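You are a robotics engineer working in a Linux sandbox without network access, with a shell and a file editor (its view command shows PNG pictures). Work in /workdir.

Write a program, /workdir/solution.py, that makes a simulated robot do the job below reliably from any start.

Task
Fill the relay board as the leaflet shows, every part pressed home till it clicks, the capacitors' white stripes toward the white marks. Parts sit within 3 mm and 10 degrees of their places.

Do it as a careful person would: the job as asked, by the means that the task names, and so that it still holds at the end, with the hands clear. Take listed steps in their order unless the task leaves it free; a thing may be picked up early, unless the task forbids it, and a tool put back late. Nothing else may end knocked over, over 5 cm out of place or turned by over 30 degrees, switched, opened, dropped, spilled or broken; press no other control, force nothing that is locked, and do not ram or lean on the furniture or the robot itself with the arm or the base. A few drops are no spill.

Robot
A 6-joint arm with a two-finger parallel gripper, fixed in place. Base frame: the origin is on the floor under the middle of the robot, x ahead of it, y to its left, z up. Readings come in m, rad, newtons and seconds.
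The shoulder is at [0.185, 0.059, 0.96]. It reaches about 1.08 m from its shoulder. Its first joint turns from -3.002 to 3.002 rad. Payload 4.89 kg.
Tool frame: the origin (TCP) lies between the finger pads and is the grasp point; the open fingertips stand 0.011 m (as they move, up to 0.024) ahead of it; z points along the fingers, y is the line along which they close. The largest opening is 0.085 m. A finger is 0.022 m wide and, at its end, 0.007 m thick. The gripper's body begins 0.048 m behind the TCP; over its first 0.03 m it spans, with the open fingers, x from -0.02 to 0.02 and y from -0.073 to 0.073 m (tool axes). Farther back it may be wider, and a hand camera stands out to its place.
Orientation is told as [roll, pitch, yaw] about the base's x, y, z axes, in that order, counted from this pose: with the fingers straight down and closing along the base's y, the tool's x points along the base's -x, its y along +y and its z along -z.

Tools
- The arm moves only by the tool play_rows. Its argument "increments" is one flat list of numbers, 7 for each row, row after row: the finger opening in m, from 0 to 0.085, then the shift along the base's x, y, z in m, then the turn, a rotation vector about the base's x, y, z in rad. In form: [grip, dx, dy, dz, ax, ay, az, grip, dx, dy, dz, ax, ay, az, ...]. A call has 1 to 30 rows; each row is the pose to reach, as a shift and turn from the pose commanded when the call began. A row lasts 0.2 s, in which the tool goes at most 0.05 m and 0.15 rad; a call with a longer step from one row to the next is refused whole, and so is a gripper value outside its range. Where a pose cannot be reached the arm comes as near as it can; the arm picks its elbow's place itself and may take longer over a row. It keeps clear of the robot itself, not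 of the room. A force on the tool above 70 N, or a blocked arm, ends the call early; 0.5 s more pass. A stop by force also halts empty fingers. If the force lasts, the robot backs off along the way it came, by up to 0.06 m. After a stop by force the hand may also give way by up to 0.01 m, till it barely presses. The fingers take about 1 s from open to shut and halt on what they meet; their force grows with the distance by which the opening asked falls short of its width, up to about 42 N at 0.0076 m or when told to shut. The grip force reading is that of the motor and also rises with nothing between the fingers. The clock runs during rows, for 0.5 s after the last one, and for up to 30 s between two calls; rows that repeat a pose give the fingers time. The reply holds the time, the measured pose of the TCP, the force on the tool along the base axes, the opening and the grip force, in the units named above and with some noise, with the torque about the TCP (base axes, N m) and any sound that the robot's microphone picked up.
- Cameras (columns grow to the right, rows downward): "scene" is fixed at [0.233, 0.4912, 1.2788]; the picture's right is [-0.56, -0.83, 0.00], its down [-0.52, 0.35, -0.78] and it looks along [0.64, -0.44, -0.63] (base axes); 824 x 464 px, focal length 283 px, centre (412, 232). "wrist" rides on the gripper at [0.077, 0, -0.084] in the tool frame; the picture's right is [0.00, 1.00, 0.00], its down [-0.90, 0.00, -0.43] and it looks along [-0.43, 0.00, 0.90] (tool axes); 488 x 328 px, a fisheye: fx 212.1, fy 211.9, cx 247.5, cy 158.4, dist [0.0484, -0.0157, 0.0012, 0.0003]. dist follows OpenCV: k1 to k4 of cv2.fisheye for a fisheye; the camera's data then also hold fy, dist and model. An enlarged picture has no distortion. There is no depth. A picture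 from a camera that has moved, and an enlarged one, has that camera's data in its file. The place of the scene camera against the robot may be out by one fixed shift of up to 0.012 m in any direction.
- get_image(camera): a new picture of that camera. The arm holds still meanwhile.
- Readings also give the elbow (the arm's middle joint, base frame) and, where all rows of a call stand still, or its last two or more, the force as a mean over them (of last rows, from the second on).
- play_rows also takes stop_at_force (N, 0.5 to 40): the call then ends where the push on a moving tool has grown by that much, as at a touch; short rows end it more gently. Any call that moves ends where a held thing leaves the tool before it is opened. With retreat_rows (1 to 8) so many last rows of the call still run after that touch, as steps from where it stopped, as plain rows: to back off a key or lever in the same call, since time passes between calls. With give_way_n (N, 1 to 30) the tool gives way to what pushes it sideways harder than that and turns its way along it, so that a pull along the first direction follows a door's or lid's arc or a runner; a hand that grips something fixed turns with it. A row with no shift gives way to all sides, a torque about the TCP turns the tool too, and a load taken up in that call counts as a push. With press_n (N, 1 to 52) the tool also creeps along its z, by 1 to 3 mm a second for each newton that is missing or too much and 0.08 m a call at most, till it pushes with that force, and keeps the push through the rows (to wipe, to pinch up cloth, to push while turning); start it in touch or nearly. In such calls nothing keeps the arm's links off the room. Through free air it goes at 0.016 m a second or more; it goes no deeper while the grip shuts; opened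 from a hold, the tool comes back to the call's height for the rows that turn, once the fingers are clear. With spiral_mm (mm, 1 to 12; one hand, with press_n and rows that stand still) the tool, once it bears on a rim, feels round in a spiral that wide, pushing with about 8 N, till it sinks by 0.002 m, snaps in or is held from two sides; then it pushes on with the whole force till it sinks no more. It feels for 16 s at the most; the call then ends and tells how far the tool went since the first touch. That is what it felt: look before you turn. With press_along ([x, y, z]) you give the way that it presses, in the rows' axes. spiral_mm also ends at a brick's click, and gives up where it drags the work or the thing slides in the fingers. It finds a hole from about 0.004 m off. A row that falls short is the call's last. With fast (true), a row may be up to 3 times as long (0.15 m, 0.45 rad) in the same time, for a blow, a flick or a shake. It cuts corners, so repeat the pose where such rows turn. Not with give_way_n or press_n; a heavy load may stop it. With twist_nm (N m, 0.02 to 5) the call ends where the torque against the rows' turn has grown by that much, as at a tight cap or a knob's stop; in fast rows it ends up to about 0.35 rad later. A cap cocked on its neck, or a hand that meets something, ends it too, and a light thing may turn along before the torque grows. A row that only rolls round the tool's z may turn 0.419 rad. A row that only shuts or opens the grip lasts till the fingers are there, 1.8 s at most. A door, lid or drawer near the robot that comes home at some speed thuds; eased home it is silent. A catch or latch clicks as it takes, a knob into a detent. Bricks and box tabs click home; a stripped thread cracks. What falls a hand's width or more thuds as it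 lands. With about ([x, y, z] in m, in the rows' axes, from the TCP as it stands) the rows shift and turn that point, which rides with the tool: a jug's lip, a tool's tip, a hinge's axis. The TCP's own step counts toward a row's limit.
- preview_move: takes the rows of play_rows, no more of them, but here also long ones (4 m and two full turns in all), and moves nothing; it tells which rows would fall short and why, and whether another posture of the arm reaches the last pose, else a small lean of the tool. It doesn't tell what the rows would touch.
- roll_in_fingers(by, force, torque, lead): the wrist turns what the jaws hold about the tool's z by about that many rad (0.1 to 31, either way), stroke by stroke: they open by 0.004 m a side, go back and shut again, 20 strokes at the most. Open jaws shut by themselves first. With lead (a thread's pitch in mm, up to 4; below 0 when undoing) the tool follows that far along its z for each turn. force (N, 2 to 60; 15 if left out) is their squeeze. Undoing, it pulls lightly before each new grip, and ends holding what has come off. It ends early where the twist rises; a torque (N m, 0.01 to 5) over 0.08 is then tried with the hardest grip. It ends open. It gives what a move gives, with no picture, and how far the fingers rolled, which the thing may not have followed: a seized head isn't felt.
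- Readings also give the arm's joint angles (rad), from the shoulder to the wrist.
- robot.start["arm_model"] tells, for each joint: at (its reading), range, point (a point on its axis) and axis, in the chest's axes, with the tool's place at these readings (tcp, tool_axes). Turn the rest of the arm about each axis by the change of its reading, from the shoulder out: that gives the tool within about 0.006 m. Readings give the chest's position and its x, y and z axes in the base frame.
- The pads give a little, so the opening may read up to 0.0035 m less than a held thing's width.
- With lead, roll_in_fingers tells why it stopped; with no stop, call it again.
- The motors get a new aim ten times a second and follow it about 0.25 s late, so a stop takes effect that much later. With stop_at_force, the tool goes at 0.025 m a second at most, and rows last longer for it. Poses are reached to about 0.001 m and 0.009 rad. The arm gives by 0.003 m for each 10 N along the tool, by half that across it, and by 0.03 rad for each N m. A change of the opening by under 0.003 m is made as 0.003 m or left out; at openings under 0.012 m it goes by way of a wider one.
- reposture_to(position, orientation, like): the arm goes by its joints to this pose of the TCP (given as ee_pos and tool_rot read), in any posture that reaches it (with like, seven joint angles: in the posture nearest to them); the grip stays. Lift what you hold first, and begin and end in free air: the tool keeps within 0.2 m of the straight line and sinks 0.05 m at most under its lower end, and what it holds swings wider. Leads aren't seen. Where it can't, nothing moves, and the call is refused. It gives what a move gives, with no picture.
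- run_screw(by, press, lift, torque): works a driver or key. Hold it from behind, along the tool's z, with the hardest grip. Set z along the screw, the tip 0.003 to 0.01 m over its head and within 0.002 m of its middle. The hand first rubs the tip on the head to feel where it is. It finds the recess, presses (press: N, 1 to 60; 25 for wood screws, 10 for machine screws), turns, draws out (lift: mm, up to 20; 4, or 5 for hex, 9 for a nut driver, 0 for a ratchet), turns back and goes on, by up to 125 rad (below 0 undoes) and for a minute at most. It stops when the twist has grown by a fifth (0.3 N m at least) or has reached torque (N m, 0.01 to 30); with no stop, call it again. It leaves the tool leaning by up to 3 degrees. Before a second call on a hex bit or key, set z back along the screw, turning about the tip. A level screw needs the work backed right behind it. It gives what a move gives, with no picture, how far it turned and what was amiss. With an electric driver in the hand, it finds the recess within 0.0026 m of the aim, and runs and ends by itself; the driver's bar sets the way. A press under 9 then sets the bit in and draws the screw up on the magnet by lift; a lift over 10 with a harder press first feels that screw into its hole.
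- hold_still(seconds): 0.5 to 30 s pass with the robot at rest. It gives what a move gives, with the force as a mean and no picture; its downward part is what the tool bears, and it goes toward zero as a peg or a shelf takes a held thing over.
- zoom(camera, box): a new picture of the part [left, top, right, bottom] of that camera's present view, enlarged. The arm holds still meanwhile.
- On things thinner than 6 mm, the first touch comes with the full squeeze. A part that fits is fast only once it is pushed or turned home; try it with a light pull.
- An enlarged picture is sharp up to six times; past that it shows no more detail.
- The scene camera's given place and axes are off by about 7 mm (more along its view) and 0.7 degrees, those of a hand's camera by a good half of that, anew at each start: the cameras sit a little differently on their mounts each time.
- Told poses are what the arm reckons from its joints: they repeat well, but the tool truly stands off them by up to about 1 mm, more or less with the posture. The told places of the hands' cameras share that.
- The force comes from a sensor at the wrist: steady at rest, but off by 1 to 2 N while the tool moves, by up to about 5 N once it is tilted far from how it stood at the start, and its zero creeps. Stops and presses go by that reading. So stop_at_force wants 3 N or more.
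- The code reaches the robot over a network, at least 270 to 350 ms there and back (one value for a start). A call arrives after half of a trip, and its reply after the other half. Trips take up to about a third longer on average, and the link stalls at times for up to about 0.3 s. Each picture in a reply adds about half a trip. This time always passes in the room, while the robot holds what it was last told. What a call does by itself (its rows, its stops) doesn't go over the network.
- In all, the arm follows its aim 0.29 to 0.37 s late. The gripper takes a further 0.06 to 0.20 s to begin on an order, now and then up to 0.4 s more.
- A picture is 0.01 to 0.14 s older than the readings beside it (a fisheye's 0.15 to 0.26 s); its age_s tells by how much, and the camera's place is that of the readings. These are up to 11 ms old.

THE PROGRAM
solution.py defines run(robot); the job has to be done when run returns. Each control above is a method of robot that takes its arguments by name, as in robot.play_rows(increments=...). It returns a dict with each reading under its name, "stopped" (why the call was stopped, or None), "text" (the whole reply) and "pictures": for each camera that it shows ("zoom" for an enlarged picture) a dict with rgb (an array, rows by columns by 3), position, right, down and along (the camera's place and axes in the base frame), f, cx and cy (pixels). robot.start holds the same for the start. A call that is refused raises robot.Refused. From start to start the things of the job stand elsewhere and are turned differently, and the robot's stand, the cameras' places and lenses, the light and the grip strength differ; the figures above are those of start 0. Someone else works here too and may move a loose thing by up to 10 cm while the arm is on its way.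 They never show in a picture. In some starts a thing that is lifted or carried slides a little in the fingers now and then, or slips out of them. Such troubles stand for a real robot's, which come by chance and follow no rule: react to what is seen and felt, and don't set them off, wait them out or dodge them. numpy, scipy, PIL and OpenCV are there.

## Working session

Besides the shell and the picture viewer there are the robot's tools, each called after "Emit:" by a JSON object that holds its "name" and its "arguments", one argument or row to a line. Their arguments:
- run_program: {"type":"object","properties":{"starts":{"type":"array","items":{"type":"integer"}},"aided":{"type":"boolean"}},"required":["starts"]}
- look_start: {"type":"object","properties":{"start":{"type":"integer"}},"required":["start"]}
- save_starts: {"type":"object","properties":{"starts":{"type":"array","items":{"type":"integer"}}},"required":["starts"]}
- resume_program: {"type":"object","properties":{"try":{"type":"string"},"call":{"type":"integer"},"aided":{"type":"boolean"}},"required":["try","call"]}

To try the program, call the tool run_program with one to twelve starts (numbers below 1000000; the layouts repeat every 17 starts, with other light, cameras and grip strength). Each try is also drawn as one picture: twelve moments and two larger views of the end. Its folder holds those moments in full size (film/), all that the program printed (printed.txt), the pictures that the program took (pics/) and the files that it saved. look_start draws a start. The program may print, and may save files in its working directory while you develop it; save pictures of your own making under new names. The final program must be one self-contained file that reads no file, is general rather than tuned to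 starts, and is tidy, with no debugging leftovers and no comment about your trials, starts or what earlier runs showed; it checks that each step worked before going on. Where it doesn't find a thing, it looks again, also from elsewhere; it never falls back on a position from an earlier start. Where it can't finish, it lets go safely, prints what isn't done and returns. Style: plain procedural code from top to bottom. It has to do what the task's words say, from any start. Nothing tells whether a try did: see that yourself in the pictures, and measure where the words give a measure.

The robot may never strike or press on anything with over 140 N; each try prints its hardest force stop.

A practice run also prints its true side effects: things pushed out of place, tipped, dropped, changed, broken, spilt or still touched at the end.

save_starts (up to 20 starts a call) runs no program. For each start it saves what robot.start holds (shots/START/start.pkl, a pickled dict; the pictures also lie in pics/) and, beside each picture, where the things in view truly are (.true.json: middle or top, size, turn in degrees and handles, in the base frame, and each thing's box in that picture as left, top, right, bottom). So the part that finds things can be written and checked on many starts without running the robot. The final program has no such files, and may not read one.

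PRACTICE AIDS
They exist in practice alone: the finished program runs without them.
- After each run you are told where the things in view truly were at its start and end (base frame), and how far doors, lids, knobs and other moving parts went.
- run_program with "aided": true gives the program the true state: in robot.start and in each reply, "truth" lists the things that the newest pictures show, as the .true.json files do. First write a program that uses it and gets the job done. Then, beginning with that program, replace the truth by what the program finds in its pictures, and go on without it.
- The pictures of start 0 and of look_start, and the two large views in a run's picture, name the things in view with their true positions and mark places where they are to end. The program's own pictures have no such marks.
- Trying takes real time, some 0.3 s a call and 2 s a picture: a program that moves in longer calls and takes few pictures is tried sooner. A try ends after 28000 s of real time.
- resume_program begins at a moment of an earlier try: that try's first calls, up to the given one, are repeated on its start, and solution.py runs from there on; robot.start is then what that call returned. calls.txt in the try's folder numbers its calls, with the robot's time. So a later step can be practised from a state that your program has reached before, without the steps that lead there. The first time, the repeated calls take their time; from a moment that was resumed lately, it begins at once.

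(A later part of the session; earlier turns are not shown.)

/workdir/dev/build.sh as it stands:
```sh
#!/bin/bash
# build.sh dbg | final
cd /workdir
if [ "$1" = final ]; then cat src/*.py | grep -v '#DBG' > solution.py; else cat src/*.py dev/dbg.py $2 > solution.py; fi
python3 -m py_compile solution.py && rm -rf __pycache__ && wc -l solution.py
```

```bash
cd /workdir && sed -n 1401,1700p solution.py
```

```text
def untried(part, tools):
    """Which of these tool poses are unlike those that have been tried on the part in vain."""
    fresh = np.ones(len(tools), bool)
    for tried in part.tried:
        apart = np.linalg.norm(tools[:, :3, 3] - tried[:3, 3], axis=1) > 30
        fresh &= apart | ((tools * tried)[:, :3, :3].sum((1, 2)) < 1 + 2 * np.cos(28 * DEG))
    return fresh


def chosen(choices, index):
    return Record(**{name: values[index] for name, values in vars(choices).items()})


def fit_for_setting(choices):
    """Those grips with which a part can be set into a socket; best where the camera then sees it well."""
    lean = np.arccos(np.clip(-choices.tools[:, 2, 2], -1, 1)) / DEG
    camera_low = choices.tools[:, 2, 0] < -0.1
    cost = np.where(lean < 25, 0.02 * lean, 0.5 + 0.012 * abs(lean - 52) * ~camera_low) + 0.4 * camera_low
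    return chosen(Record(tools=choices.tools, widths=choices.widths, merits=choices.merits - cost),
                  (lean < 56) & (abs(choices.tools[:, 2, 1]) < 0.1))


def fit_for_laying(choices, at):
    """The same grips, best where the hand stands upright."""
    return Record(tools=choices.tools, widths=choices.widths,
                  merits=choices.merits - 0.8 * (choices.tools[:, :3, 2] @ at[2, :3] + 1))


def way_up(tools):
    """The steepest direction in which open fingers can leave what is between them."""
    across = tools[..., :3, 1]
    return unit(Z - across * across[..., 2:])


def can_grip(tools, widths, spare, heights):
    """Whether the hand can come down to these poses with its fingers so much wider, and close them there."""
    free = has_room(tools, widths + spare, heights)
    free[free] = has_room(tools[free], widths[free], heights)
    raised = tools[free]
    raised[:, :3, 3] += 25 * way_up(raised)
    free[free] = has_room(raised, widths[free] + spare, heights)
    return free


def batches(choices):
    """The grips in lots, the best first."""
    order = np.argsort(-choices.merits)
    return (chosen(choices, order[i:i + 250]) for i in range(0, len(order), 250))


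def best_leg(kind, choices, at, goals, heights):
    """The best grip that has room both where the part lies and at one of the goals; None if none has."""
    for spare in (12, 6):
        for batch in batches(choices):
            batch = chosen(batch, can_grip(at @ batch.tools, batch.widths, spare, heights))
            merits = np.array([np.where(can_grip(goal @ batch.tools, batch.widths, 7, heights), batch.merits
                                        - 0.02 * abs(posture(goal @ batch.tools)[0][:, 3]), -np.inf) for goal in goals])
            if np.isfinite(merits).any():
                goal, best = np.unravel_index(merits.argmax(), merits.shape)
                return Record(kind=kind, grip=batch.tools[best], opening=min(batch.widths[best] + spare, 85),
                              goal=goals[goal])
    return None


def socket_goals(part):
    return [world.board @ part.socket @ way for way in part.ways if way[2, 2] > 0]


def pocket_goals(part):
    """The part's poses in the free pockets of the foam blocks."""
    goals = [world.foams[side] @ pose([x, y, 18], turn(Z * a)) for side, x, y in part.pockets for a in (0, np.pi)]
    return [goal for goal in goals if all(np.linalg.norm(middle_of(p) - goal[:3, 3]) > 45
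                                          for p in loose_parts() if p is not part)]


def free_places(near, heights):
    """Free places on the table, clear of its front edge and of the leaflet; the handiest first."""
    places = grid(world.table, np.arange(-440, 441, 20), np.arange(-160, 141, 20), 0).reshape(-1, 3)
    places = places[above(heights[2], places[:, None]) > -1]
    cost = np.linalg.norm(places - near, axis=1) + 0.3 * np.linalg.norm(places - world.board[:3, 3], axis=1)
    result = []
    for place in places[np.argsort(cost)]:
        if all(np.linalg.norm(place - known) > 35 for known in result):
            result.append(place)
    return result


def onward_grip(part, up, goals, heights):
    """The best grip with which a part that rests on the table with this axis up can be set into one of the goals."""
    level = resting(part, up, 0, world.table[:3, 3])
    choices = fit_for_setting(grips(part, level))
    fingers = finger_poses(level @ choices.tools, choices.widths)
    tips = np.concatenate([carried(finger, FINGER_POINTS[0]) for finger in fingers], 1)
    for batch in batches(chosen(choices, tips[..., 2].min(1) > world.table[2, 3] + 1.5)):
        good = np.any([can_grip(goal @ batch.tools, batch.widths, 7, heights) for goal in goals], 0)
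        if good.any():
            return chosen(batch, good.argmax())
    return None


def laying_grips(part, heights, yaws):
    """Grips that have room where the part lies. Those that are askew by a yaw turn it into line as they close."""
    for yaw in yaws:
        at = pose(middle_of(part), turn(Z * yaw * DEG)) @ pose(-middle_of(part)) @ part.at
        for batch in batches(fit_for_laying(grips(part, at), at)):
            batch = chosen(batch, has_room(at @ batch.tools, batch.widths, heights))
            if yaw and len(batch.tools):
                x, y, z = carried(inverse(at @ batch.tools) @ part.at, part.skin).T
                batch.widths = 2 * (abs(y) * (abs(x) < 13) * (z < fingertip(batch.widths) + 2)).max(0) + 2
                batch = chosen(batch, batch.widths < 76)
            batch = chosen(batch, can_grip(at @ batch.tools, batch.widths, 6, heights))
            if len(batch.tools):
                yield at, batch


def laying_leg(part, up, onward, places, heights, yaws):
    """A leg that lays the part on one of the places with this axis up, turned so that the onward grip has room."""
    spots = []
    for place in places[:25]:
        rests = np.array([resting(part, up, heading * DEG, place) for heading in range(0, 360, 15)])
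        good = np.ones(len(rests), bool) if onward is None else can_grip(
            rests @ onward.tools, np.full(len(rests), onward.widths), 16, heights)
        good &= np.roll(good, 1) & np.roll(good, -1)
        spots += [rests[good][::1 + good.sum() // 8]] if good.any() else []
        if len(spots) == 4:
            break
    for at, batch in laying_grips(part, heights, yaws):
        batch = chosen(batch, batch.tools[:, :3, 2] @ up < -0.55)
        for rests in spots if len(batch.tools) else []:
            leg = best_leg("table", batch, at, rests, heights)
            if leg:
                leg.grip = inverse(part.at) @ at @ leg.grip
                return leg
    return None


def resting_ways(part):
    """Axes that may point up when the part is laid down; those nearest to how it lies now come first."""
    up = part.at[2, :3]
    sides = [turn(Z * a * DEG) @ unit(up * (X + Y) + 1e-3 * X) for a in (0, 50, -50)] if part.barrel else [X, -X, Y, -Y]
    return sorted((way for way in sides + [Z] * (not part.pockets) if way @ up > -0.3), key=lambda way: -way @ up)


def tips_down():
    """Tool poses, leaning and spun every way, and openings with which a fingertip rests on the origin."""
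    angles = [(heading, lean, spin) for lean in (0, 15, 30, 38, 44, 50, 56) for spin in range(0, 360, 15)
              for heading in range(0, 360, 5 if lean > 15 else 30 if lean else 360)]
    axes, tools, widths = Rotation.from_euler("ZYZ", angles, degrees=True).as_matrix() @ DOWN, [], []
    for opening, first, last in ((0, -7.5, 7.5), (85, 42.5, 50), (85, -50, -42.5)):
        poses = np.tile(pose(), (len(axes), 1, 1))
        poses[:, :3, :3] = axes
        tips = carried(poses, corners([-11, first, fingertip(opening)], [11, last, fingertip(opening)]))
        lowest = tips[..., 2:] < tips[..., 2:].min(1, keepdims=True) + 4
        poses[:, :3, 3] = -(tips * lowest).sum(1) / lowest.sum(1) * (X + Y) - tips.min(1) * Z
        tools.append(poses[abs(axes[:, 2, 1] + 0.15 * np.sign(first)) < (0.16 if opening else 2)])
        widths += [opening] * len(tools[-1])
    return Record(tools=np.vstack(tools), widths=np.array(widths))


def pusher(part, hands, shifts, heights, with_part):
    """The squarest of these hands that fits close behind a part and can follow it by the shifts, as a leg."""
    ahead, points = unit(shifts[0]), apply(part.at, part.skin)
    square = abs(np.cross(ahead, Z) @ hands.tools[:, :3, :2]).max(1)
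    order = np.argsort(2 * np.arccos(square.clip(0, 1)) + np.arccos(-hands.tools[:, 2, 2].clip(-1, 1)))
    hands = chosen(hands, order[np.unique(np.geomspace(1, len(order), 400).astype(int)) - 1])
    tail = middle_of(part) + ahead * ((points - middle_of(part)) @ ahead).min()
    for tail[2] in np.arange(points[:, 2].min() + 2.5, points[:, 2].max() - 5, 5):
        for gap in (5, 10, 15, 22, 30, 40):
            free = Record(tools=pose(tail - gap * ahead) @ hands.tools, widths=hands.widths)
            free = chosen(free, untried(part, free.tools) & has_room(free.tools, free.widths, with_part, 0, 0.05))
            free = chosen(free, has_room(pose(45 * Z) @ free.tools, free.widths, with_part, 9, 0.05))
            for shift in shifts[::2]:
                free = chosen(free, has_room(pose(shift) @ free.tools, free.widths, heights, 0, 0.05))
            if len(free.tools):
                return Record(kind="push", grip=inverse(part.at) @ free.tools[0], opening=free.widths[0],
                              goal=shifted(part.at, shifts[-3] + (gap - 5) * ahead))
    return None


def pushing_leg(part, heights, anyhow=False):
    """A leg that pushes the part to where it can be gripped, or, if anyhow, to where the hand has more room."""
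    choices, with_part, hands = grips(part, part.at), height_map(things()), tips_down()
    choices = chosen(choices, np.random.default_rng(0).permutation(len(choices.tools))[:400])
    core, over = apply(part.at, 0.6 * part.skin + 0.4 * part.middle), middle_of(part) + 4 * Z
    lots = np.array_split(np.arange(len(hands.tools)), 20)
    near = np.concatenate([has_room(pose(over) @ hands.tools[i], hands.widths[i], heights, 0, 0.05) for i in lots])

    def room(shift):
        return has_room(pose(over + shift + 8 * Z) @ hands.tools[::11], hands.widths[::11], heights).sum()

    for far in (35, 70, 110, 150) if near.any() else ():
        for end in sorted((far * slanted(a * DEG, np.pi / 2) for a in range(0, 360, 15)), key=room, reverse=True):
            shifts = np.outer(np.arange(5, far + 11, 5), unit(end))
            if above(heights[0], core + shifts[:, None]).min() < -3.5 or not on_table(over + shifts[-1], 40):
                continue
            good = [can_grip(shifted(part.at, shift) @ choices.tools, choices.widths, 12, heights)
                    for shift in shifts[[-1, -4]]]
            if np.all(good, 0).sum() > 5 or anyhow and room(end) > room(0):
                leg = pusher(part, chosen(hands, near), shifts, heights, with_part)
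                if leg:
                    return leg
    return None


def plan(part, heights):
    """The next leg of a part's way: into its socket, into a foam pocket, or to a better place on the table."""
    setting, places, options = fit_for_setting(grips(part, part.at)), free_places(middle_of(part), heights), []
    for number, up in enumerate(resting_ways(part)):
        for kind, goals in (("socket", socket_goals(part)), ("pocket", pocket_goals(part))):
            leg = best_leg(kind, setting, part.at, goals, heights) if goals and number == 0 else None
            onward = onward_grip(part, up, goals, heights) if goals and not leg else None
            if onward:
                options.append((up, onward))
                leg = laying_leg(part, up, onward, places, heights, (0,))
            if leg:
                return leg
    yaws = 8, -8, 16, -16, 26, -26, 36, -36
    legs = (laying_leg(part, up, onward, places, heights, yaws) for up, onward in options[:2])
    return next(filter(None, legs), None) or pushing_leg(part, heights)
# ---------------------------------------------------------------- picking up and setting down

def between_pads(hold, part):
    """The pose in the tool's frame that closing pads give to a part: centred, and square to them."""
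    true = nearest_side(part, hold[1, :3])
    middle = pad_face(part, true)[1]
    squared = pose(axes=hold[:3, :3] @ turn(np.cross(true, hold[1, :3])))
    return shifted(squared, apply(hold, middle) * (X + Z) - apply(squared, middle))


def way_out(part, heights):
    """The shortest level shift after which nothing is above the held part."""
    shifts = np.array([far * slanted(a * DEG, np.pi / 2) for far in (0, 4, 8, 12, 17, 23) for a in range(0, 360, 15)])
    free = above(heights[0], apply(part.at, part.skin) + shifts[:, None]) > -3
    free &= has_room(pose(1.5 * Z + arm.aim[:3, 3], arm.aim[:3, :3]) + [pose(s) - pose() for s in shifts], arm.width,
                     heights, margin=0)
    return shifts[free.argmax()]


def come_over(part, leg):
    """Bring the fingers over a part and see that it still lies there. Gives the pose to go down to."""
    arm.opening = leg.opening
    up = Z if leg.kind == "push" else way_up(part.at @ leg.grip)
    travel(shifted(part.at @ leg.grip, 45 * up), clear_heights(), rest=3)
    if leg.kind != "push":
        view = picture(middle_of(part), part.form.radius + 18)
        others = in_the_way(things(but=part), middle_of(part), part.form.radius + 5, [view])
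        seen = refine(part.form, part.at, [view], (2.1, 1.4, 1, 0.7), FIRM, others)
        share = edge_support(part.form, seen, [view], others)[0]
        if share < 0.33:
            raise Trouble("it is no longer where it was")
        part.at = seen
    return part.at @ leg.grip


def let_go(opening):
    """Open the fingers, and draw them off upward."""
    if arm.held:
        arm.held.at, arm.held = arm.tool @ arm.hold, None
    if opening != arm.opening:
        set_fingers(opening)
    move(shifted(arm.aim, 40 * way_up(arm.aim)), 15, 0)


def pick_up(part, leg, heights):
    target = come_over(part, leg)
    if feel(target, 5, start=shifted(target, 38 * way_up(target))):
        if distance(arm.aim, target) > 4:
            let_go(leg.opening)
            raise Trouble("a finger came down on something")
        move(shifted(arm.aim, 0.5 * way_up(target)))
    set_fingers(0)
    width = pad_face(part, nearest_side(part, leg.grip[:3, 1]))[0]
    if not -4.5 < arm.width - width < 2.5:
        let_go(leg.opening)
        raise Trouble("the fingers didn't close on it")
    arm.held, arm.hold, arm.taken_at = part, between_pads(inverse(arm.tool) @ part.at, part), arm.tool
    out = way_out(part, heights)
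    if out.any() and abs(part.at[2, 2]) < 0.7:
        feel(shifted(arm.aim, out + 0.5 * Z), 8)
        arm.taken_at = arm.tool


def put_down(tool):
    """Lower the held part from above this tool pose until it rests, and let it go."""
    travel(shifted(tool, 12 * Z), clear_heights())
    feel(shifted(tool, -4 * Z), 4, 3)
    let_go(arm.width + 8)


def push(part, leg):
    """Push a part over the table with a fingertip."""
    target, shift = come_over(part, leg), (leg.goal - part.at)[:3, 3]
    touched = feel(target, 4, 3, shifted(target, 38 * Z))
    if not touched:
        touched = feel(shifted(target, shift + 6 * unit(shift)), 10, 5)
        part.at = shifted(part.at, (arm.tool - target)[:3, 3] * (X + Y) - 6 * unit(shift))
        move(shifted(arm.aim, -5 * unit(shift)), 15, 0)
    move(shifted(arm.aim, 45 * Z), 15, 0)
```

```bash
cd /workdir && sed -n 1701,1948p solution.py
```

```text
# ---------------------------------------------------------------- setting a part in

def hold_give(view, slide, spin, sight):
    """Stiffness of a held part against sliding and turning between the pads, and against moving along the sight."""
    across = np.outer(arm.hold[1, :3], arm.hold[1, :3])
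    toward = unit(apply(inverse(arm.tool @ arm.hold), view.camera[:3, 3]) - arm.held.middle)
    return np.block([[slide * np.eye(3) + 2 * across + sight * np.outer(toward, toward), 0 * across],
                     [0 * across, 3e4 * (np.eye(3) - across) + spin * across]])


def slid_fit(view, others, shifts, degrees):
    """The best fit of the held part from poses to which it may have slid between the pads, with its support."""
    form, prior, pads, fits = arm.held.form, arm.tool @ arm.hold, (fingertip(arm.width) - 8) * Z, []
    for x, z, a in np.array(np.meshgrid(shifts, shifts, degrees)).reshape(3, -1).T:
        at = arm.tool @ pose(pads + [x, 0, z], turn(Y * a * DEG)) @ pose(-pads) @ arm.hold
        at = refine(form, at, [view], (1.9, 1.3, 0.8, 0.5, 0.4), hold_give(view, 0.05, 200, 0), others, prior)
        fits.append((edge_support(form, at, [view], others, 0.6)[0] - 0.003 * angle(at, prior) / DEG, at))
    return max(fits, key=lambda fit: fit[0])


def check_hold(doubt):
    """Look at the held part. It is taken to have slid if that fits the picture better by more than the doubt."""
    part, middle = arm.held, apply(arm.tool @ arm.hold, arm.held.middle)
    view = picture(middle, part.form.radius + 10)
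    others = in_the_way(things(but=part), middle, part.form.radius, [view])
    if part.name == "capacitor":
        arm.hold = inverse(arm.tool) @ striped(arm.tool @ arm.hold, [view], others)[0]
    at = refine(part.form, arm.tool @ arm.hold, [view], (1, 0.6, 0.4), hold_give(view, 2, 4500, 5), others)
    support = edge_support(part.form, at, [view], others, 0.6)[0]
    for enough, shifts, degrees in ((0.62, (-2, 2), (-5, 0, 5)), (0.45, (-5, 0, 5), (-20, -10, 0, 10, 20))):
        if support < enough:
            better, slid = slid_fit(view, others, shifts, degrees)
            if better > support + doubt:
                support, at = better, slid
    if part.name == "capacitor":
        at = striped(at, [view], others)[0]
    if support < 0.25:
        raise Trouble("it doesn't sit in the fingers as it should")
    arm.hold = inverse(arm.tool) @ at


def check_host(form, at, goal):
    """Fit the board or a foam block to a view taken from close above a goal on it."""
    view, give = picture(goal[:3, 3], 75), np.diag([0.5] * 3 + [3e5, 3e5, 2e4])
    others = [*((p.coarse, p.at) for p in world.parts if p.at is not None and p is not arm.held
                and distance(p.at, arm.tool) < 200), (arm.held.coarse, arm.tool @ arm.hold)]
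    for wide in ((), (7, 5, 3)):
        seen = refine(form, at, [view], (*wide, 2, 1.4, 1, 0.7, 0.5), give, others)
        support = edge_support(form, seen, [view], others, 0.6)[0]
        if support > 0.3:
            return seen
    raise Trouble("its place isn't where it was")


def line_up(part, leg, doubt):
    """Bring the held part over its goal and look at both. Gives the goal as it is seen from there."""
    side = None if leg.kind == "socket" else part.pockets[0][0]
    form, host = (BOARD, world.board) if side is None else (FOAMS[side], world.foams[side])
    hover = shifted(leg.goal, (part.depth + 8) * Z) @ inverse(arm.hold)
    if distance(arm.aim, hover) < 30 and angle(arm.aim, hover) < 0.3:
        move(hover, 10, 3)
    else:
        travel(hover, clear_heights(), rest=3)
    check_hold(doubt)
    seen = check_host(form, host, leg.goal)
    goal = seen @ inverse(host) @ leg.goal
    if side is not None:
        world.foams[side], leg.goal = seen, goal
    elif distance(goal, leg.goal) > 2.5:
        shift_board(seen)
        leg.goal = goal
    heights = height_map(things(but=part), (1, 5, 41))
    if not has_room((shifted(goal, 2.5 * Z) @ inverse(arm.hold))[None], arm.width, heights, 0, 0)[0]:
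        raise Trouble("as it sits in the fingers there is no room to set it in")
    return goal


def gap_to(goal):
    """How far the held part stands above its goal."""
    return (arm.tool @ arm.hold)[2, 3] - goal[2, 3]


def press(part, goal):
    """Try the held part in its socket. If it enters, push on till it clicks and bears on its seat.

    The arm gives, so it aims beyond the seat. A stop that comes just before the click leaves the hand pulling.
    """
    clicks, tool = arm.clicks, goal @ inverse(arm.hold)
    try:
        stopped = feel(shifted(tool, (part.depth - 7) * Z), 16, 2.5, shifted(tool, (part.depth + 3) * Z))
        if gap_to(goal) < part.depth - 1.5 or part.name == "capacitor":
            for beyond in (8, 15):
                stopped = feel(shifted(tool, -beyond * Z), 36, 2)
                if stopped or arm.clicks > clicks or gap_to(goal) < 1 and arm.force[2] > 20:
                    break
        if stopped and arm.clicks > clicks:
            feel(shifted(arm.aim, -7 * Z), 14, 2)
    finally:
        if arm.clicks > clicks:
            part.at, part.home = goal, True
    return part.home


def set_in(part, leg):
    """Push the held part into its socket till it clicks, or into a pocket of the foam, and let it go."""
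    bottomed = 0
    for attempt, aside in enumerate((0, 0, 0.9, -0.9)):
        goal = line_up(part, leg, 0.02 if attempt else 0.1)
        aimed = shifted(goal, aside * np.cross((goal @ inverse(arm.hold))[:3, 1], Z))
        if leg.kind == "socket":
            done = press(part, aimed)
        else:
            tool = aimed @ inverse(arm.hold)
            feel(shifted(tool, -2 * Z), 6, 2.5, shifted(tool, (part.depth + 3) * Z))
            done = gap_to(goal) < part.depth / 2
        gap, strain = gap_to(goal), max(0, arm.tool[2, 3] - arm.aim[2, 3])
        if strain > 3:
            move(shifted(arm.aim, (strain - 1.5) * Z), 5, 0)
        if done:
            let_go(arm.width + 8)
            part.at = goal
            return
        stuck = feel(shifted(arm.aim, (part.depth + 7 - max(gap, 0)) * Z), 30)
        if stuck:
            let_go(arm.width + 8)
            raise Trouble("it sticks in its socket without having clicked")
        bottomed += gap < 2
        if bottomed and not part.pockets and (bottomed > 1 or part.name == "heat sink"):
            arm.hold = arm.hold @ part.ways[1]
            raise Trouble("it doesn't click; it may be upside down")
    raise Trouble("it didn't go in")


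# ---------------------------------------------------------------- the job

def make_room(part):
    """Lay the nearest loose neighbour of a part somewhere else. Gives whether there was one."""
    for other in sorted(loose_parts(), key=lambda other: distance(other.at, part.at)):
        if other is not part and distance(other.at, part.at) < 220 and examine(other):
            heights = height_map(things(but=other))
            places = [p for p in free_places(middle_of(other), heights) if np.linalg.norm(p - middle_of(part)) > 260]
            leg = laying_leg(other, resting_ways(other)[0], None, places, heights, (0, 8, -8))
            if leg:
                pick_up(other, leg, heights)
                put_down(leg.goal @ inverse(arm.hold))
                return True
    return False


def take_leg(part, leg, heights):
    """Move a part by one leg of its way. The same isn't tried again until the part has been carried somewhere."""
    part.tried.append(part.at @ leg.grip)
    if leg.kind == "push":
        push(part, leg)
        return
    pick_up(part, leg, heights)
    if leg.kind == "table":
        put_down(leg.goal @ inverse(arm.hold))
    else:
        set_in(part, leg)
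    part.tried = []


def fit_part(part):
    """Take a part from where it lies to its socket, by as many legs as that needs."""
    leg = None
    for _ in range(7):
        part.guesses = []
        if not (leg and leg.kind == "pocket") and (part.at is None or not examine(part)):
            search(part)
        heights = height_map(things(but=part))
        leg = plan(part, heights)
        if leg is None and part.tried:
            part.tried = []
            leg = plan(part, heights)
        if leg is None and make_room(part):
            continue
        leg = leg or pushing_leg(part, heights, anyhow=True)
        if leg is None:
            raise Trouble("there is no room for a grip")
        take_leg(part, leg, heights)
        if part.home:
            return
    raise Trouble("no way to its socket was found")


def put_back():
    """Lay what is still in the fingers where it came from, or else on what lies under the hand."""
    for from_afar in (False, True):
        with suppress(Trouble):
            if arm.held and from_afar:
                withdraw()
            if arm.held:
                put_down(arm.taken_at)
    with suppress(Trouble):
        if arm.held:
            for _ in range(3):
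                if feel(shifted(arm.aim, -100 * Z), 4):
                    break
            let_go(arm.width + 8)


def try_part(part):
    """One go at a part. It leaves the fingers empty and the hand in free air."""
    try:
        fit_part(part)
    except (Trouble, ValueError) as trouble:
        part.trouble = str(trouble)
        put_back()
        withdraw()


def is_due(part):
    """Whether a part is still to be fitted. The cover waits for all the fuses."""
    waits = part.name == "fuse cover" and not all(p.home for p in world.parts if p.name.endswith("fuse"))
    return not part.home and not waits


def do_step(parts, passes):
    """Fit these parts, with a new look over the table before each further pass."""
    for number in range(passes):
        if number and any(map(is_due, parts)):
            look_again()
        for part in parts:
            for _ in range(3):
                if is_due(part):
                    try_part(part)


def run(robot):
    arm.robot = robot
    take(robot.start)
    arm.aim, arm.shoulder = arm.tool, 1000 * np.array(robot.start["chest position"]) + 60 * X
    world.parts = leaflet_parts()
    try:
        find_board()
        find_loose_things(world.scan)
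        world.first_places = [(part.coarse, part.at) for part in loose_parts()]
        for step in sorted({part.step for part in world.parts}):
            do_step([part for part in world.parts if part.step == step], 3)
        do_step(world.parts, 2)
        withdraw()
    except Trouble as trouble:
        print(f"Stopped: {trouble}.")
    for part in world.parts:
        if not part.home:
            print(f"Not done: the {part.name} isn't in its socket ({part.trouble}).")
```

```bash
cd /workdir && tail -c 120 src/f_find.py | cat -A | tail -3; tail -c 120 src/j_plan.py | cat -A | tail -3; printf '\n\n' >> src/f_find.py; printf '\n\n' >> src/j_plan.py; cat dev/dbg.py; grep -n '#DBG' src/*.py | cut -c1-170
```

```text
s]$
    return score, lead, np.median([edge_support(part.form, a, [view], others)[0] for a, view in zip(singly, views)])$
, heights, yaws) for up, onward in options[:2])$
    return next(filter(None, legs), None) or pushing_leg(part, heights)$


# ---- development only
import pickle as _pk, time as _tm, traceback as _tb
np.set_printoptions(precision=2, suppress=True, linewidth=200, floatmode='fixed')
_D = Record(calls=0, t=0, log=[], views=[], file=None, t0=0)
def note(*a, **k):
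    txt = ' '.join(f'{x:.2f}' if isinstance(x, (float, np.floating)) else str(x).replace('  ', ' ').replace('  ', ' ').replace('[ ', '[') for x in a)
    _D.file.write(f'{_D.calls} {txt}\n'); _D.file.flush()
    if k or a[0] == 'LEG':
        _D.log.append(dict(k, txt=txt, call=_D.calls, nviews=len(_D.views), hold=arm.hold, tool=arm.tool, state=_state()))
def _state():
    return dict(table=world.table, board=world.board, foams=list(world.foams), leaflet=world.leaflet, mount=cameras.mount, white=dict(cameras.white), aim=arm.aim, opening=arm.opening,
                held=next((i for i, p in enumerate(world.parts) if p is arm.held), None), parts=[(p.at, p.last_seen, p.home) for p in world.parts])
_KNOWN = {'stopped','text','t','ee_pos','tool_rot','wrist_force','wrist_torque','gripper_width','finger_force','joint angles','elbow','pictures','truth','chest position','chest axes','arm_model','mean force',"joints allow a turn about the tool's z of"}
class _Robot:
    def __init__(s, r): s.r = r; s.start = r.start; s.Refused = r.Refused
    def __getattr__(s, name):
        def call(**k):
            _D.calls += 1; r = getattr(s.r, name)(**k); _D.last = f"{r.get('t', 0) - _D.t:.1f}s {r.get('stopped')} " + str({a: b for a, b in r.items() if a not in _KNOWN}); _D.t = r.get('t', _D.t); _D.joints = r.get('joint angles'); _D.truth = r.get('truth')
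            if r.get('heard'): note('heard', r['heard'])
            if r.get('stopped') and 'as much as was asked' not in r['stopped']: note('stopped', r['stopped'][:150])
            return r
        return call
_D.cpu, _D.real, _has_room = 450, 3900, has_room
def has_room(*a, **k):
    if _tm.process_time() > _D.cpu or _tm.time() - _D.t0 > _D.real: raise RuntimeError('watchdog')
    return _has_room(*a, **k)
_picture, _run = picture, run
def picture(point, radius):
    v = _picture(point, radius); _D.views.append(dict(call=_D.calls, tool=v.tool, f=v.f, centre=v.centre, width=arm.width, truth=_D.truth)); return v
def run(robot):
    _D.file = open('log.txt', 'w'); _D.t0 = _tm.time(); c0 = _tm.process_time()
    try: _run(_Robot(robot))
    except Exception: print(_tb.format_exc()[-700:])
    finally:
        _pk.dump(dict(log=_D.log, views=_D.views, state=_state()), open('log.pkl', 'wb'))
        import resource; print(f'sim {_D.t:.0f}s real {_tm.time()-_D.t0:.0f}s cpu {_tm.process_time()-c0:.0f}s calls {_D.calls} mem {resource.getrusage(0).ru_maxrss//1024}')
src/g_arm.py:104:        note("short", miss, posture(arm.aim)[0], _D.joints)  #DBG
src/h_room.py:107:        note("reposture")  #DBG
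src/i_look.py:150:    note("board", edge_support(BOARD, world.board, close)[0], world.board[:3, 3], len(world.scan), len(close))  #DBG
src/i_look.py:177:        else:  #DBG
src/i_look.py:178:            note("has moved", part.name, middle_of(part) - part.last_seen)  #DBG
src/i_look.py:204:            note("examine", part.name, len(views), score, lead, share, at=part.at)  #DBG
src/i_look.py:232:        note("suspect", part.name, merit, apply(inverse(world.table) @ at, part.middle))  #DBG
src/k_handle.py:30:        note("before grip", share, twist_between(part.at, seen) * [1, 1, 1, 57, 57, 57], at=seen)  #DBG
src/k_handle.py:49:        note("touched", arm.tool[2, 3] - target[2, 3], arm.force)  #DBG
src/k_handle.py:56:    note("gripped", width, arm.width, arm.force, twist_between(target, arm.tool) * [1, 1, 1, 57, 57, 57])  #DBG
src/k_handle.py:63:        note("way out", out)  #DBG
src/k_handle.py:72:    note("laid", arm.tool[2, 3] - tool[2, 3], arm.force)  #DBG
src/k_handle.py:80:    note("push touch", touched, arm.tool[2, 3] - target[2, 3], arm.force)  #DBG
src/k_handle.py:83:        note("shoved", touched, (arm.tool - target)[:3, 3], arm.force)  #DBG
src/k_handle.py:114:    before = arm.tool @ arm.hold  #DBG
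src/k_handle.py:119:    trail = [support]  #DBG
src/k_handle.py:123:            trail += [better]  #DBG
src/k_handle.py:128:    note("hold", np.array(trail), twist_between(before, at) * [1, 1, 1, 57, 57, 57], at=at)  #DBG
src/k_handle.py:142:        note("host", support, twist_between(at, seen) * [1, 1, 1, 1000, 1000, 1000], at=seen)  #DBG
src/k_handle.py:184:        note("tried", apply(inverse(goal), (arm.tool @ arm.hold)[:3, 3]), arm.force, stopped, arm.clicks - clicks)  #DBG
src/k_handle.py:188:                note("pushed", apply(inverse(goal), (arm.tool @ arm.hold)[:3, 3]), arm.force, stopped, arm.clicks - clicks)  #DBG
src/k_handle.py:193:            note("seated", apply(inverse(goal), (arm.tool @ arm.hold)[:3, 3]), arm.force)  #DBG
src/k_handle.py:211:            note("pushed", apply(inverse(goal), (arm.tool @ arm.hold)[:3, 3]), arm.force, 0)  #DBG
src/k_handle.py:216:            note("relaxed", arm.force)  #DBG
src/k_handle.py:222:        note("lifted", stuck, arm.force)  #DBG
src/l_main.py:11:                note("LEG", other.name, "aside", 0.0, False, 0.0)  #DBG
src/l_main.py:20:    note("LEG", part.name, leg.kind, np.arccos(-leg.grip[2, 2]) / DEG, leg.grip[2, 0] < -0.1, float(leg.opening))  #DBG
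src/l_main.py:77:        note("TROUBLE", part.name, trouble, _tb.format_exc() * isinstance(trouble, ValueError), at=None)  #DBG
src/l_main.py:93:            note("LOOK AGAIN")  #DBG
src/l_main.py:110:        note("survey", [part.name for part in world.parts if part.at is None], at=None)  #DBG
```

```bash
cd /workdir && dev/build.sh dbg
```

```text
2020 solution.py
```

Emit:
{"name": "run_program", "arguments": {
  "starts": [2000,2001,2002,2003,2004,2005,2006,2007]
}}

```text
start 2000: the program ran to its end; ended at 1256 s after 442 calls; force stops 0; side effects: none; picture: runs/022_start2000/film.png
truly, at the start (base frame, m): orange relay middle [0.756, 0.407, 0.751], turned -87.0 degrees; blue relay middle [0.801, 0.371, 0.751], turned 2.0 degrees; blue relay middle [0.598, 0.501, 0.751], turned -24.0 degrees; orange relay middle [0.787, 0.27, 0.751], turned -98.0 degrees; cream timer module middle [0.622, -0.369, 0.748], turned 60.0 degrees; yellow fuse middle [0.504, 0.431, 0.744], turned 169.0 degrees; green fuse middle [0.535, 0.288, 0.744], turned -15.0 degrees; red fuse middle [0.52, 0.375, 0.744], turned -25.0 degrees; blue fuse middle [0.802, 0.125, 0.744], turned 12.0 degrees; clear fuse cover middle [0.905, 0.388, 0.758], turned 78.0 degrees; purple capacitor middle [0.817, 0.077, 0.752], turned -152.0 degrees; purple capacitor middle [0.806, -0.192, 0.752], turned -72.0 degrees; two-way terminal plug middle [0.538, -0.137, 0.747], turned 8.0 degrees; three-way terminal plug middle [0.87, -0.181, 0.747], turned 153.0 degrees; four-way terminal plug middle [0.532, -0.321, 0.747], turned 59.0 degrees; gold heat sink middle [0.79, -0.129, 0.751], turned 71.0 degrees
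truly, at the end (base frame, m): orange relay middle [0.718, 0.058, 0.779], turned -90.0 degrees; blue relay middle [0.718, 0.15, 0.779], turned -90.0 degrees; blue relay middle [0.718, 0.104, 0.779], turned -90.0 degrees; orange relay middle [0.718, 0.197, 0.778], turned -90.0 degrees; cream timer module middle [0.717, -0.018, 0.78], turned -90.0 degrees; yellow fuse middle [0.65, 0.191, 0.773], turned -90.0 degrees; green fuse middle [0.65, 0.169, 0.773], turned -90.0 degrees; red fuse middle [0.65, 0.147, 0.773], turned -90.0 degrees; blue fuse middle [0.65, 0.125, 0.773], turned -90.0 degrees; clear fuse cover middle [0.65, 0.158, 0.778], turned -90.0 degrees; purple capacitor middle [0.65, 0.018, 0.78], turned -90.0 degrees; purple capacitor middle [0.65, 0.067, 0.78], turned -90.0 degrees; two-way terminal plug middle [0.584, 0.198, 0.77], turned -91.0 degrees; three-way terminal plug middle [0.584, 0.148, 0.77], turned -90.0 degrees; four-way terminal plug middle [0.584, 0.088, 0.77], turned 90.0 degrees; gold heat sink middle [0.65, -0.037, 0.775], turned -90.0 degrees
sim 1256s real 1521s cpu 97s calls 442 mem 303

start 2001: the program ran to its end; ended at 1496 s after 522 calls; force stops 0; side effects: none; picture: runs/022_start2001/film.png
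truly, at the start (base frame, m): orange relay middle [0.753, 0.472, 0.751], turned 145.0 degrees; blue relay middle [0.6, 0.301, 0.751], turned 60.0 degrees; blue relay middle [0.899, 0.096, 0.751], turned 66.0 degrees; orange relay middle [0.822, 0.456, 0.751], turned -106.0 degrees; cream timer module middle [0.792, -0.397, 0.748], turned 68.0 degrees; yellow fuse middle [0.651, 0.385, 0.744], turned -141.0 degrees; green fuse middle [0.857, 0.265, 0.744], turned 78.0 degrees; red fuse middle [0.593, 0.267, 0.744], turned 81.0 degrees; blue fuse middle [0.901, 0.156, 0.744], turned -80.0 degrees; clear fuse cover middle [0.929, 0.32, 0.758], turned -67.0 degrees; purple capacitor middle [0.621, 0.076, 0.753], turned -164.0 degrees; purple capacitor middle [0.957, -0.353, 0.752], turned 1.0 degrees; two-way terminal plug middle [0.877, -0.123, 0.747], turned -53.0 degrees; three-way terminal plug middle [0.878, -0.399, 0.747], turned 96.0 degrees; four-way terminal plug middle [0.666, -0.168, 0.747], turned 176.0 degrees; gold heat sink middle [0.894, -0.208, 0.751], turned -179.0 degrees
truly, at the end (base frame, m): orange relay middle [0.818, 0.147, 0.779], turned -90.0 degrees; blue relay middle [0.818, 0.101, 0.779], turned -90.0 degrees; blue relay middle [0.818, 0.055, 0.779], turned -90.0 degrees; orange relay middle [0.818, 0.009, 0.779], turned -90.0 degrees; cream timer module middle [0.818, -0.068, 0.78], turned -90.0 degrees; yellow fuse middle [0.75, 0.141, 0.773], turned 90.0 degrees; green fuse middle [0.75, 0.119, 0.773], turned -90.0 degrees; red fuse middle [0.75, 0.097, 0.773], turned -90.0 degrees; blue fuse middle [0.75, 0.075, 0.773], turned -90.0 degrees; clear fuse cover middle [0.75, 0.108, 0.778], turned 90.0 degrees; purple capacitor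 middle [0.75, 0.018, 0.78], turned -90.0 degrees; purple capacitor middle [0.75, -0.032, 0.78], turned -90.0 degrees; two-way terminal plug middle [0.684, 0.148, 0.771], turned 90.0 degrees; three-way terminal plug middle [0.684, 0.098, 0.77], turned -90.0 degrees; four-way terminal plug middle [0.684, 0.038, 0.771], turned 90.0 degrees; gold heat sink middle [0.75, -0.087, 0.775], turned -90.0 degrees
sim 1496s real 1709s cpu 113s calls 522 mem 302

start 2002: the program ran to its end; ended at 1631 s after 562 calls; force stops 0; side effects: none; picture: runs/022_start2002/film.png
truly, at the start (base frame, m): orange relay middle [0.719, 0.248, 0.754], turned 90.0 degrees; blue relay middle [0.746, 0.447, 0.751], turned 39.0 degrees; blue relay middle [0.632, 0.5, 0.751], turned 26.0 degrees; orange relay middle [0.769, 0.153, 0.755], turned 0.0 degrees; cream timer module middle [0.531, -0.237, 0.748], turned 110.0 degrees; yellow fuse middle [0.595, 0.235, 0.75], turned 90.0 degrees; green fuse middle [0.501, 0.279, 0.744], turned -104.0 degrees; red fuse middle [0.862, 0.361, 0.744], turned -164.0 degrees; blue fuse middle [0.528, 0.213, 0.745], turned -179.0 degrees; clear fuse cover middle [0.772, 0.338, 0.758], turned 93.0 degrees; purple capacitor middle [0.779, 0.053, 0.752], turned 94.0 degrees; purple capacitor middle [0.874, -0.223, 0.752], turned -121.0 degrees; two-way terminal plug middle [0.808, -0.15, 0.747], turned -179.0 degrees; three-way terminal plug middle [0.659, -0.335, 0.747], turned -14.0 degrees; four-way terminal plug middle [0.574, -0.275, 0.747], turned 116.0 degrees; gold heat sink middle [0.798, -0.07, 0.751], turned 174.0 degrees
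truly, at the end (base frame, m): orange relay middle [0.718, 0.197, 0.779], turned -90.0 degrees; blue relay middle [0.718, 0.151, 0.779], turned -90.0 degrees; blue relay middle [0.718, 0.105, 0.779], turned -90.0 degrees; orange relay middle [0.718, 0.059, 0.779], turned -90.0 degrees; cream timer module middle [0.718, -0.018, 0.78], turned -90.0 degrees; yellow fuse middle [0.65, 0.191, 0.773], turned 90.0 degrees; green fuse middle [0.65, 0.169, 0.773], turned -90.0 degrees; red fuse middle [0.65, 0.147, 0.773], turned -90.0 degrees; blue fuse middle [0.65, 0.125, 0.773], turned -90.0 degrees; clear fuse cover middle [0.65, 0.158, 0.778], turned -90.0 degrees; purple capacitor middle [0.65, 0.068, 0.78], turned -90.0 degrees; purple capacitor middle [0.65, 0.018, 0.78], turned -90.0 degrees; two-way terminal plug middle [0.584, 0.198, 0.77], turned 90.0 degrees; three-way terminal plug middle [0.584, 0.148, 0.77], turned -90.0 degrees; four-way terminal plug middle [0.584, 0.088, 0.77], turned -90.0 degrees; gold heat sink middle [0.65, -0.037, 0.775], turned -90.0 degrees
sim 1631s real 1837s cpu 122s calls 562 mem 304

start 2003: the program ran to its end; ended at 1317 s after 463 calls; force stops 0; side effects: none; picture: runs/022_start2003/film.png
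truly, at the start (base frame, m): orange relay middle [0.899, 0.221, 0.751], turned -109.0 degrees; blue relay middle [0.834, 0.248, 0.754], turned 90.0 degrees; blue relay middle [0.683, 0.282, 0.751], turned 123.0 degrees; orange relay middle [0.631, 0.179, 0.754], turned 180.0 degrees; cream timer module middle [0.85, -0.083, 0.753], turned 4.0 degrees; yellow fuse middle [0.622, 0.363, 0.744], turned 63.0 degrees; green fuse middle [0.718, 0.524, 0.744], turned -19.0 degrees; red fuse middle [0.593, 0.28, 0.744], turned 24.0 degrees; blue fuse middle [0.633, 0.116, 0.748], turned 180.0 degrees; clear fuse cover middle [0.917, 0.354, 0.758], turned -163.0 degrees; purple capacitor middle [0.64, -0.131, 0.752], turned -21.0 degrees; purple capacitor middle [0.948, -0.256, 0.752], turned -40.0 degrees; two-way terminal plug middle [0.637, -0.261, 0.747], turned -115.0 degrees; three-way terminal plug middle [0.763, -0.361, 0.747], turned 66.0 degrees; four-way terminal plug middle [0.89, -0.219, 0.747], turned -106.0 degrees; gold heat sink middle [0.665, -0.382, 0.751], turned -92.0 degrees
truly, at the end (base frame, m): orange relay middle [0.818, 0.197, 0.779], turned -90.0 degrees; blue relay middle [0.818, 0.104, 0.779], turned -90.0 degrees; blue relay middle [0.818, 0.15, 0.779], turned -90.0 degrees; orange relay middle [0.818, 0.058, 0.779], turned -90.0 degrees; cream timer module middle [0.818, -0.018, 0.78], turned -90.0 degrees; yellow fuse middle [0.75, 0.191, 0.773], turned 90.0 degrees; green fuse middle [0.75, 0.169, 0.773], turned -90.0 degrees; red fuse middle [0.75, 0.147, 0.773], turned -90.0 degrees; blue fuse middle [0.75, 0.125, 0.773], turned -90.0 degrees; clear fuse cover middle [0.75, 0.158, 0.778], turned -90.0 degrees; purple capacitor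 middle [0.75, 0.067, 0.78], turned -90.0 degrees; purple capacitor middle [0.75, 0.017, 0.78], turned -90.0 degrees; two-way terminal plug middle [0.684, 0.198, 0.77], turned -90.0 degrees; three-way terminal plug middle [0.684, 0.148, 0.77], turned -89.0 degrees; four-way terminal plug middle [0.684, 0.088, 0.77], turned -90.0 degrees; gold heat sink middle [0.75, -0.037, 0.775], turned -90.0 degrees
sim 1317s real 1581s cpu 95s calls 463 mem 303

start 2004: the program ran to its end; ended at 1364 s after 472 calls; force stops 0; side effects: none; picture: runs/022_start2004/film.png
truly, at the start (base frame, m): orange relay middle [0.783, 0.201, 0.751], turned 40.0 degrees; blue relay middle [0.551, 0.264, 0.751], turned -60.0 degrees; blue relay middle [0.746, 0.269, 0.751], turned 97.0 degrees; orange relay middle [0.672, 0.518, 0.751], turned 2.0 degrees; cream timer module middle [0.78, -0.137, 0.748], turned 162.0 degrees; yellow fuse middle [0.876, 0.334, 0.744], turned -12.0 degrees; green fuse middle [0.909, 0.412, 0.744], turned 18.0 degrees; red fuse middle [0.761, 0.532, 0.744], turned -96.0 degrees; blue fuse middle [0.569, 0.529, 0.744], turned 151.0 degrees; clear fuse cover middle [0.791, 0.357, 0.758], turned 83.0 degrees; purple capacitor middle [0.828, -0.346, 0.752], turned 147.0 degrees; purple capacitor middle [0.585, -0.348, 0.752], turned 117.0 degrees; two-way terminal plug middle [0.821, -0.238, 0.747], turned 0.0 degrees; three-way terminal plug middle [0.785, -0.35, 0.747], turned -15.0 degrees; four-way terminal plug middle [0.763, -0.184, 0.747], turned -152.0 degrees; gold heat sink middle [0.503, -0.316, 0.751], turned -61.0 degrees
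truly, at the end (base frame, m): orange relay middle [0.718, 0.058, 0.779], turned -90.0 degrees; blue relay middle [0.718, 0.104, 0.779], turned -90.0 degrees; blue relay middle [0.718, 0.15, 0.779], turned -90.0 degrees; orange relay middle [0.718, 0.196, 0.779], turned -90.0 degrees; cream timer module middle [0.718, -0.018, 0.78], turned -90.0 degrees; yellow fuse middle [0.65, 0.191, 0.773], turned -90.0 degrees; green fuse middle [0.65, 0.169, 0.773], turned -90.0 degrees; red fuse middle [0.65, 0.147, 0.773], turned -90.0 degrees; blue fuse middle [0.65, 0.125, 0.773], turned -90.0 degrees; clear fuse cover middle [0.65, 0.158, 0.778], turned -90.0 degrees; purple capacitor middle [0.65, 0.017, 0.78], turned -90.0 degrees; purple capacitor middle [0.65, 0.068, 0.78], turned -90.0 degrees; two-way terminal plug middle [0.584, 0.198, 0.77], turned -90.0 degrees; three-way terminal plug middle [0.584, 0.148, 0.77], turned -90.0 degrees; four-way terminal plug middle [0.584, 0.088, 0.77], turned 90.0 degrees; gold heat sink middle [0.65, -0.037, 0.775], turned 90.0 degrees
sim 1364s real 1564s cpu 91s calls 472 mem 300

start 2005: the program ran to its end; ended at 1646 s after 582 calls; force stops 0; side effects: none; picture: runs/022_start2005/film.png
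truly, at the start (base frame, m): orange relay middle [0.852, 0.248, 0.751], turned -155.0 degrees; blue relay middle [0.798, 0.013, 0.751], turned -3.0 degrees; blue relay middle [0.795, 0.289, 0.751], turned 126.0 degrees; orange relay middle [0.787, 0.127, 0.751], turned -31.0 degrees; cream timer module middle [0.68, -0.505, 0.748], turned -156.0 degrees; yellow fuse middle [0.483, 0.344, 0.744], turned 69.0 degrees; green fuse middle [0.675, 0.103, 0.747], turned 90.0 degrees; red fuse middle [0.553, 0.175, 0.744], turned -54.0 degrees; blue fuse middle [0.534, -0.133, 0.748], turned -180.0 degrees; clear fuse cover middle [0.711, 0.388, 0.758], turned -4.0 degrees; purple capacitor middle [0.569, -0.516, 0.752], turned 151.0 degrees; purple capacitor middle [0.661, -0.454, 0.752], turned -22.0 degrees; two-way terminal plug middle [0.543, -0.445, 0.747], turned 119.0 degrees; three-way terminal plug middle [0.807, -0.098, 0.747], turned 160.0 degrees; four-way terminal plug middle [0.806, -0.231, 0.747], turned -61.0 degrees; gold heat sink middle [0.531, -0.368, 0.751], turned 13.0 degrees
truly, at the end (base frame, m): orange relay middle [0.718, -0.091, 0.779], turned -90.0 degrees; blue relay middle [0.718, 0.001, 0.779], turned -90.0 degrees; blue relay middle [0.718, -0.045, 0.779], turned -90.0 degrees; orange relay middle [0.718, 0.047, 0.779], turned -90.0 degrees; cream timer module middle [0.718, -0.168, 0.78], turned -90.0 degrees; yellow fuse middle [0.65, 0.041, 0.773], turned -90.0 degrees; green fuse middle [0.65, 0.019, 0.773], turned -90.0 degrees; red fuse middle [0.65, -0.003, 0.773], turned -90.0 degrees; blue fuse middle [0.65, -0.025, 0.773], turned -90.0 degrees; clear fuse cover middle [0.65, 0.008, 0.778], turned -90.0 degrees; purple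 capacitor middle [0.65, -0.082, 0.78], turned -90.0 degrees; purple capacitor middle [0.65, -0.132, 0.78], turned -90.0 degrees; two-way terminal plug middle [0.584, 0.048, 0.77], turned 90.0 degrees; three-way terminal plug middle [0.584, -0.002, 0.77], turned 90.0 degrees; four-way terminal plug middle [0.584, -0.062, 0.77], turned 90.0 degrees; gold heat sink middle [0.65, -0.187, 0.775], turned -90.0 degrees
sim 1646s real 1859s cpu 119s calls 582 mem 302

start 2006: the program ran to its end; ended at 1773 s after 610 calls; force stops 0; side effects: none; picture: runs/022_start2006/film.png
truly, at the start (base frame, m): orange relay middle [0.573, 0.373, 0.751], turned 124.0 degrees; blue relay middle [0.76, 0.286, 0.751], turned 132.0 degrees; blue relay middle [0.714, 0.492, 0.751], turned -44.0 degrees; orange relay middle [0.777, 0.162, 0.754], turned 0.0 degrees; cream timer module middle [0.762, -0.367, 0.748], turned -153.0 degrees; yellow fuse middle [0.621, 0.441, 0.744], turned 110.0 degrees; green fuse middle [0.896, 0.285, 0.744], turned 54.0 degrees; red fuse middle [0.502, 0.46, 0.744], turned 15.0 degrees; blue fuse middle [0.798, 0.236, 0.744], turned 46.0 degrees; clear fuse cover middle [0.531, 0.268, 0.758], turned -98.0 degrees; purple capacitor middle [0.659, -0.402, 0.752], turned -127.0 degrees; purple capacitor middle [0.788, -0.061, 0.752], turned -105.0 degrees; two-way terminal plug middle [0.876, -0.22, 0.747], turned 63.0 degrees; three-way terminal plug middle [0.531, -0.156, 0.747], turned -3.0 degrees; four-way terminal plug middle [0.828, -0.28, 0.747], turned -116.0 degrees; gold heat sink middle [0.797, -0.006, 0.751], turned -4.0 degrees
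truly, at the end (base frame, m): orange relay middle [0.718, 0.147, 0.779], turned -90.0 degrees; blue relay middle [0.718, 0.1, 0.779], turned -90.0 degrees; blue relay middle [0.718, 0.054, 0.779], turned -90.0 degrees; orange relay middle [0.718, 0.008, 0.779], turned -90.0 degrees; cream timer module middle [0.718, -0.068, 0.78], turned -90.0 degrees; yellow fuse middle [0.65, 0.141, 0.773], turned -90.0 degrees; green fuse middle [0.65, 0.119, 0.773], turned -90.0 degrees; red fuse middle [0.65, 0.097, 0.773], turned -90.0 degrees; blue fuse middle [0.65, 0.075, 0.774], turned -90.0 degrees; clear fuse cover middle [0.65, 0.108, 0.778], turned 90.0 degrees; purple capacitor middle [0.65, 0.017, 0.78], turned -90.0 degrees; purple capacitor middle [0.65, -0.033, 0.78], turned -90.0 degrees; two-way terminal plug middle [0.584, 0.148, 0.77], turned 90.0 degrees; three-way terminal plug middle [0.584, 0.098, 0.77], turned -91.0 degrees; four-way terminal plug middle [0.584, 0.038, 0.77], turned -91.0 degrees; gold heat sink middle [0.65, -0.087, 0.775], turned -90.0 degrees
sim 1773s real 2081s cpu 134s calls 610 mem 312

start 2007: the program ran to its end; ended at 1412 s after 482 calls; force stops 0; side effects: none; picture: runs/022_start2007/film.png
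truly, at the start (base frame, m): orange relay middle [0.781, 0.39, 0.751], turned -90.0 degrees; blue relay middle [0.529, 0.196, 0.753], turned 122.0 degrees; blue relay middle [0.837, 0.281, 0.751], turned -3.0 degrees; orange relay middle [0.747, 0.435, 0.751], turned -45.0 degrees; cream timer module middle [0.831, -0.416, 0.748], turned 21.0 degrees; yellow fuse middle [0.604, 0.492, 0.744], turned -17.0 degrees; green fuse middle [0.495, 0.251, 0.744], turned -154.0 degrees; red fuse middle [0.493, 0.356, 0.744], turned -17.0 degrees; blue fuse middle [0.559, 0.357, 0.744], turned -44.0 degrees; clear fuse cover middle [0.775, 0.267, 0.758], turned 86.0 degrees; purple capacitor middle [0.547, -0.17, 0.752], turned 25.0 degrees; purple capacitor middle [0.563, -0.253, 0.752], turned -112.0 degrees; two-way terminal plug middle [0.768, -0.11, 0.749], turned -88.0 degrees; three-way terminal plug middle [0.549, -0.32, 0.747], turned -38.0 degrees; four-way terminal plug middle [0.827, -0.26, 0.747], turned -22.0 degrees; gold heat sink middle [0.761, -0.267, 0.751], turned 152.0 degrees
truly, at the end (base frame, m): orange relay middle [0.718, 0.008, 0.779], turned -90.0 degrees; blue relay middle [0.718, 0.055, 0.779], turned -90.0 degrees; blue relay middle [0.718, 0.1, 0.779], turned -90.0 degrees; orange relay middle [0.718, 0.146, 0.779], turned -90.0 degrees; cream timer module middle [0.718, -0.068, 0.78], turned -90.0 degrees; yellow fuse middle [0.65, 0.141, 0.773], turned -90.0 degrees; green fuse middle [0.65, 0.119, 0.773], turned -90.0 degrees; red fuse middle [0.65, 0.097, 0.774], turned -90.0 degrees; blue fuse middle [0.65, 0.075, 0.773], turned -90.0 degrees; clear fuse cover middle [0.65, 0.108, 0.778], turned -90.0 degrees; purple capacitor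 middle [0.65, -0.033, 0.78], turned -90.0 degrees; purple capacitor middle [0.65, 0.017, 0.781], turned -90.0 degrees; two-way terminal plug middle [0.584, 0.148, 0.77], turned -89.0 degrees; three-way terminal plug middle [0.584, 0.098, 0.77], turned -90.0 degrees; four-way terminal plug middle [0.584, 0.038, 0.77], turned -90.0 degrees; gold heat sink middle [0.65, -0.087, 0.775], turned -90.0 degrees
sim 1412s real 1688s cpu 113s calls 482 mem 301
```

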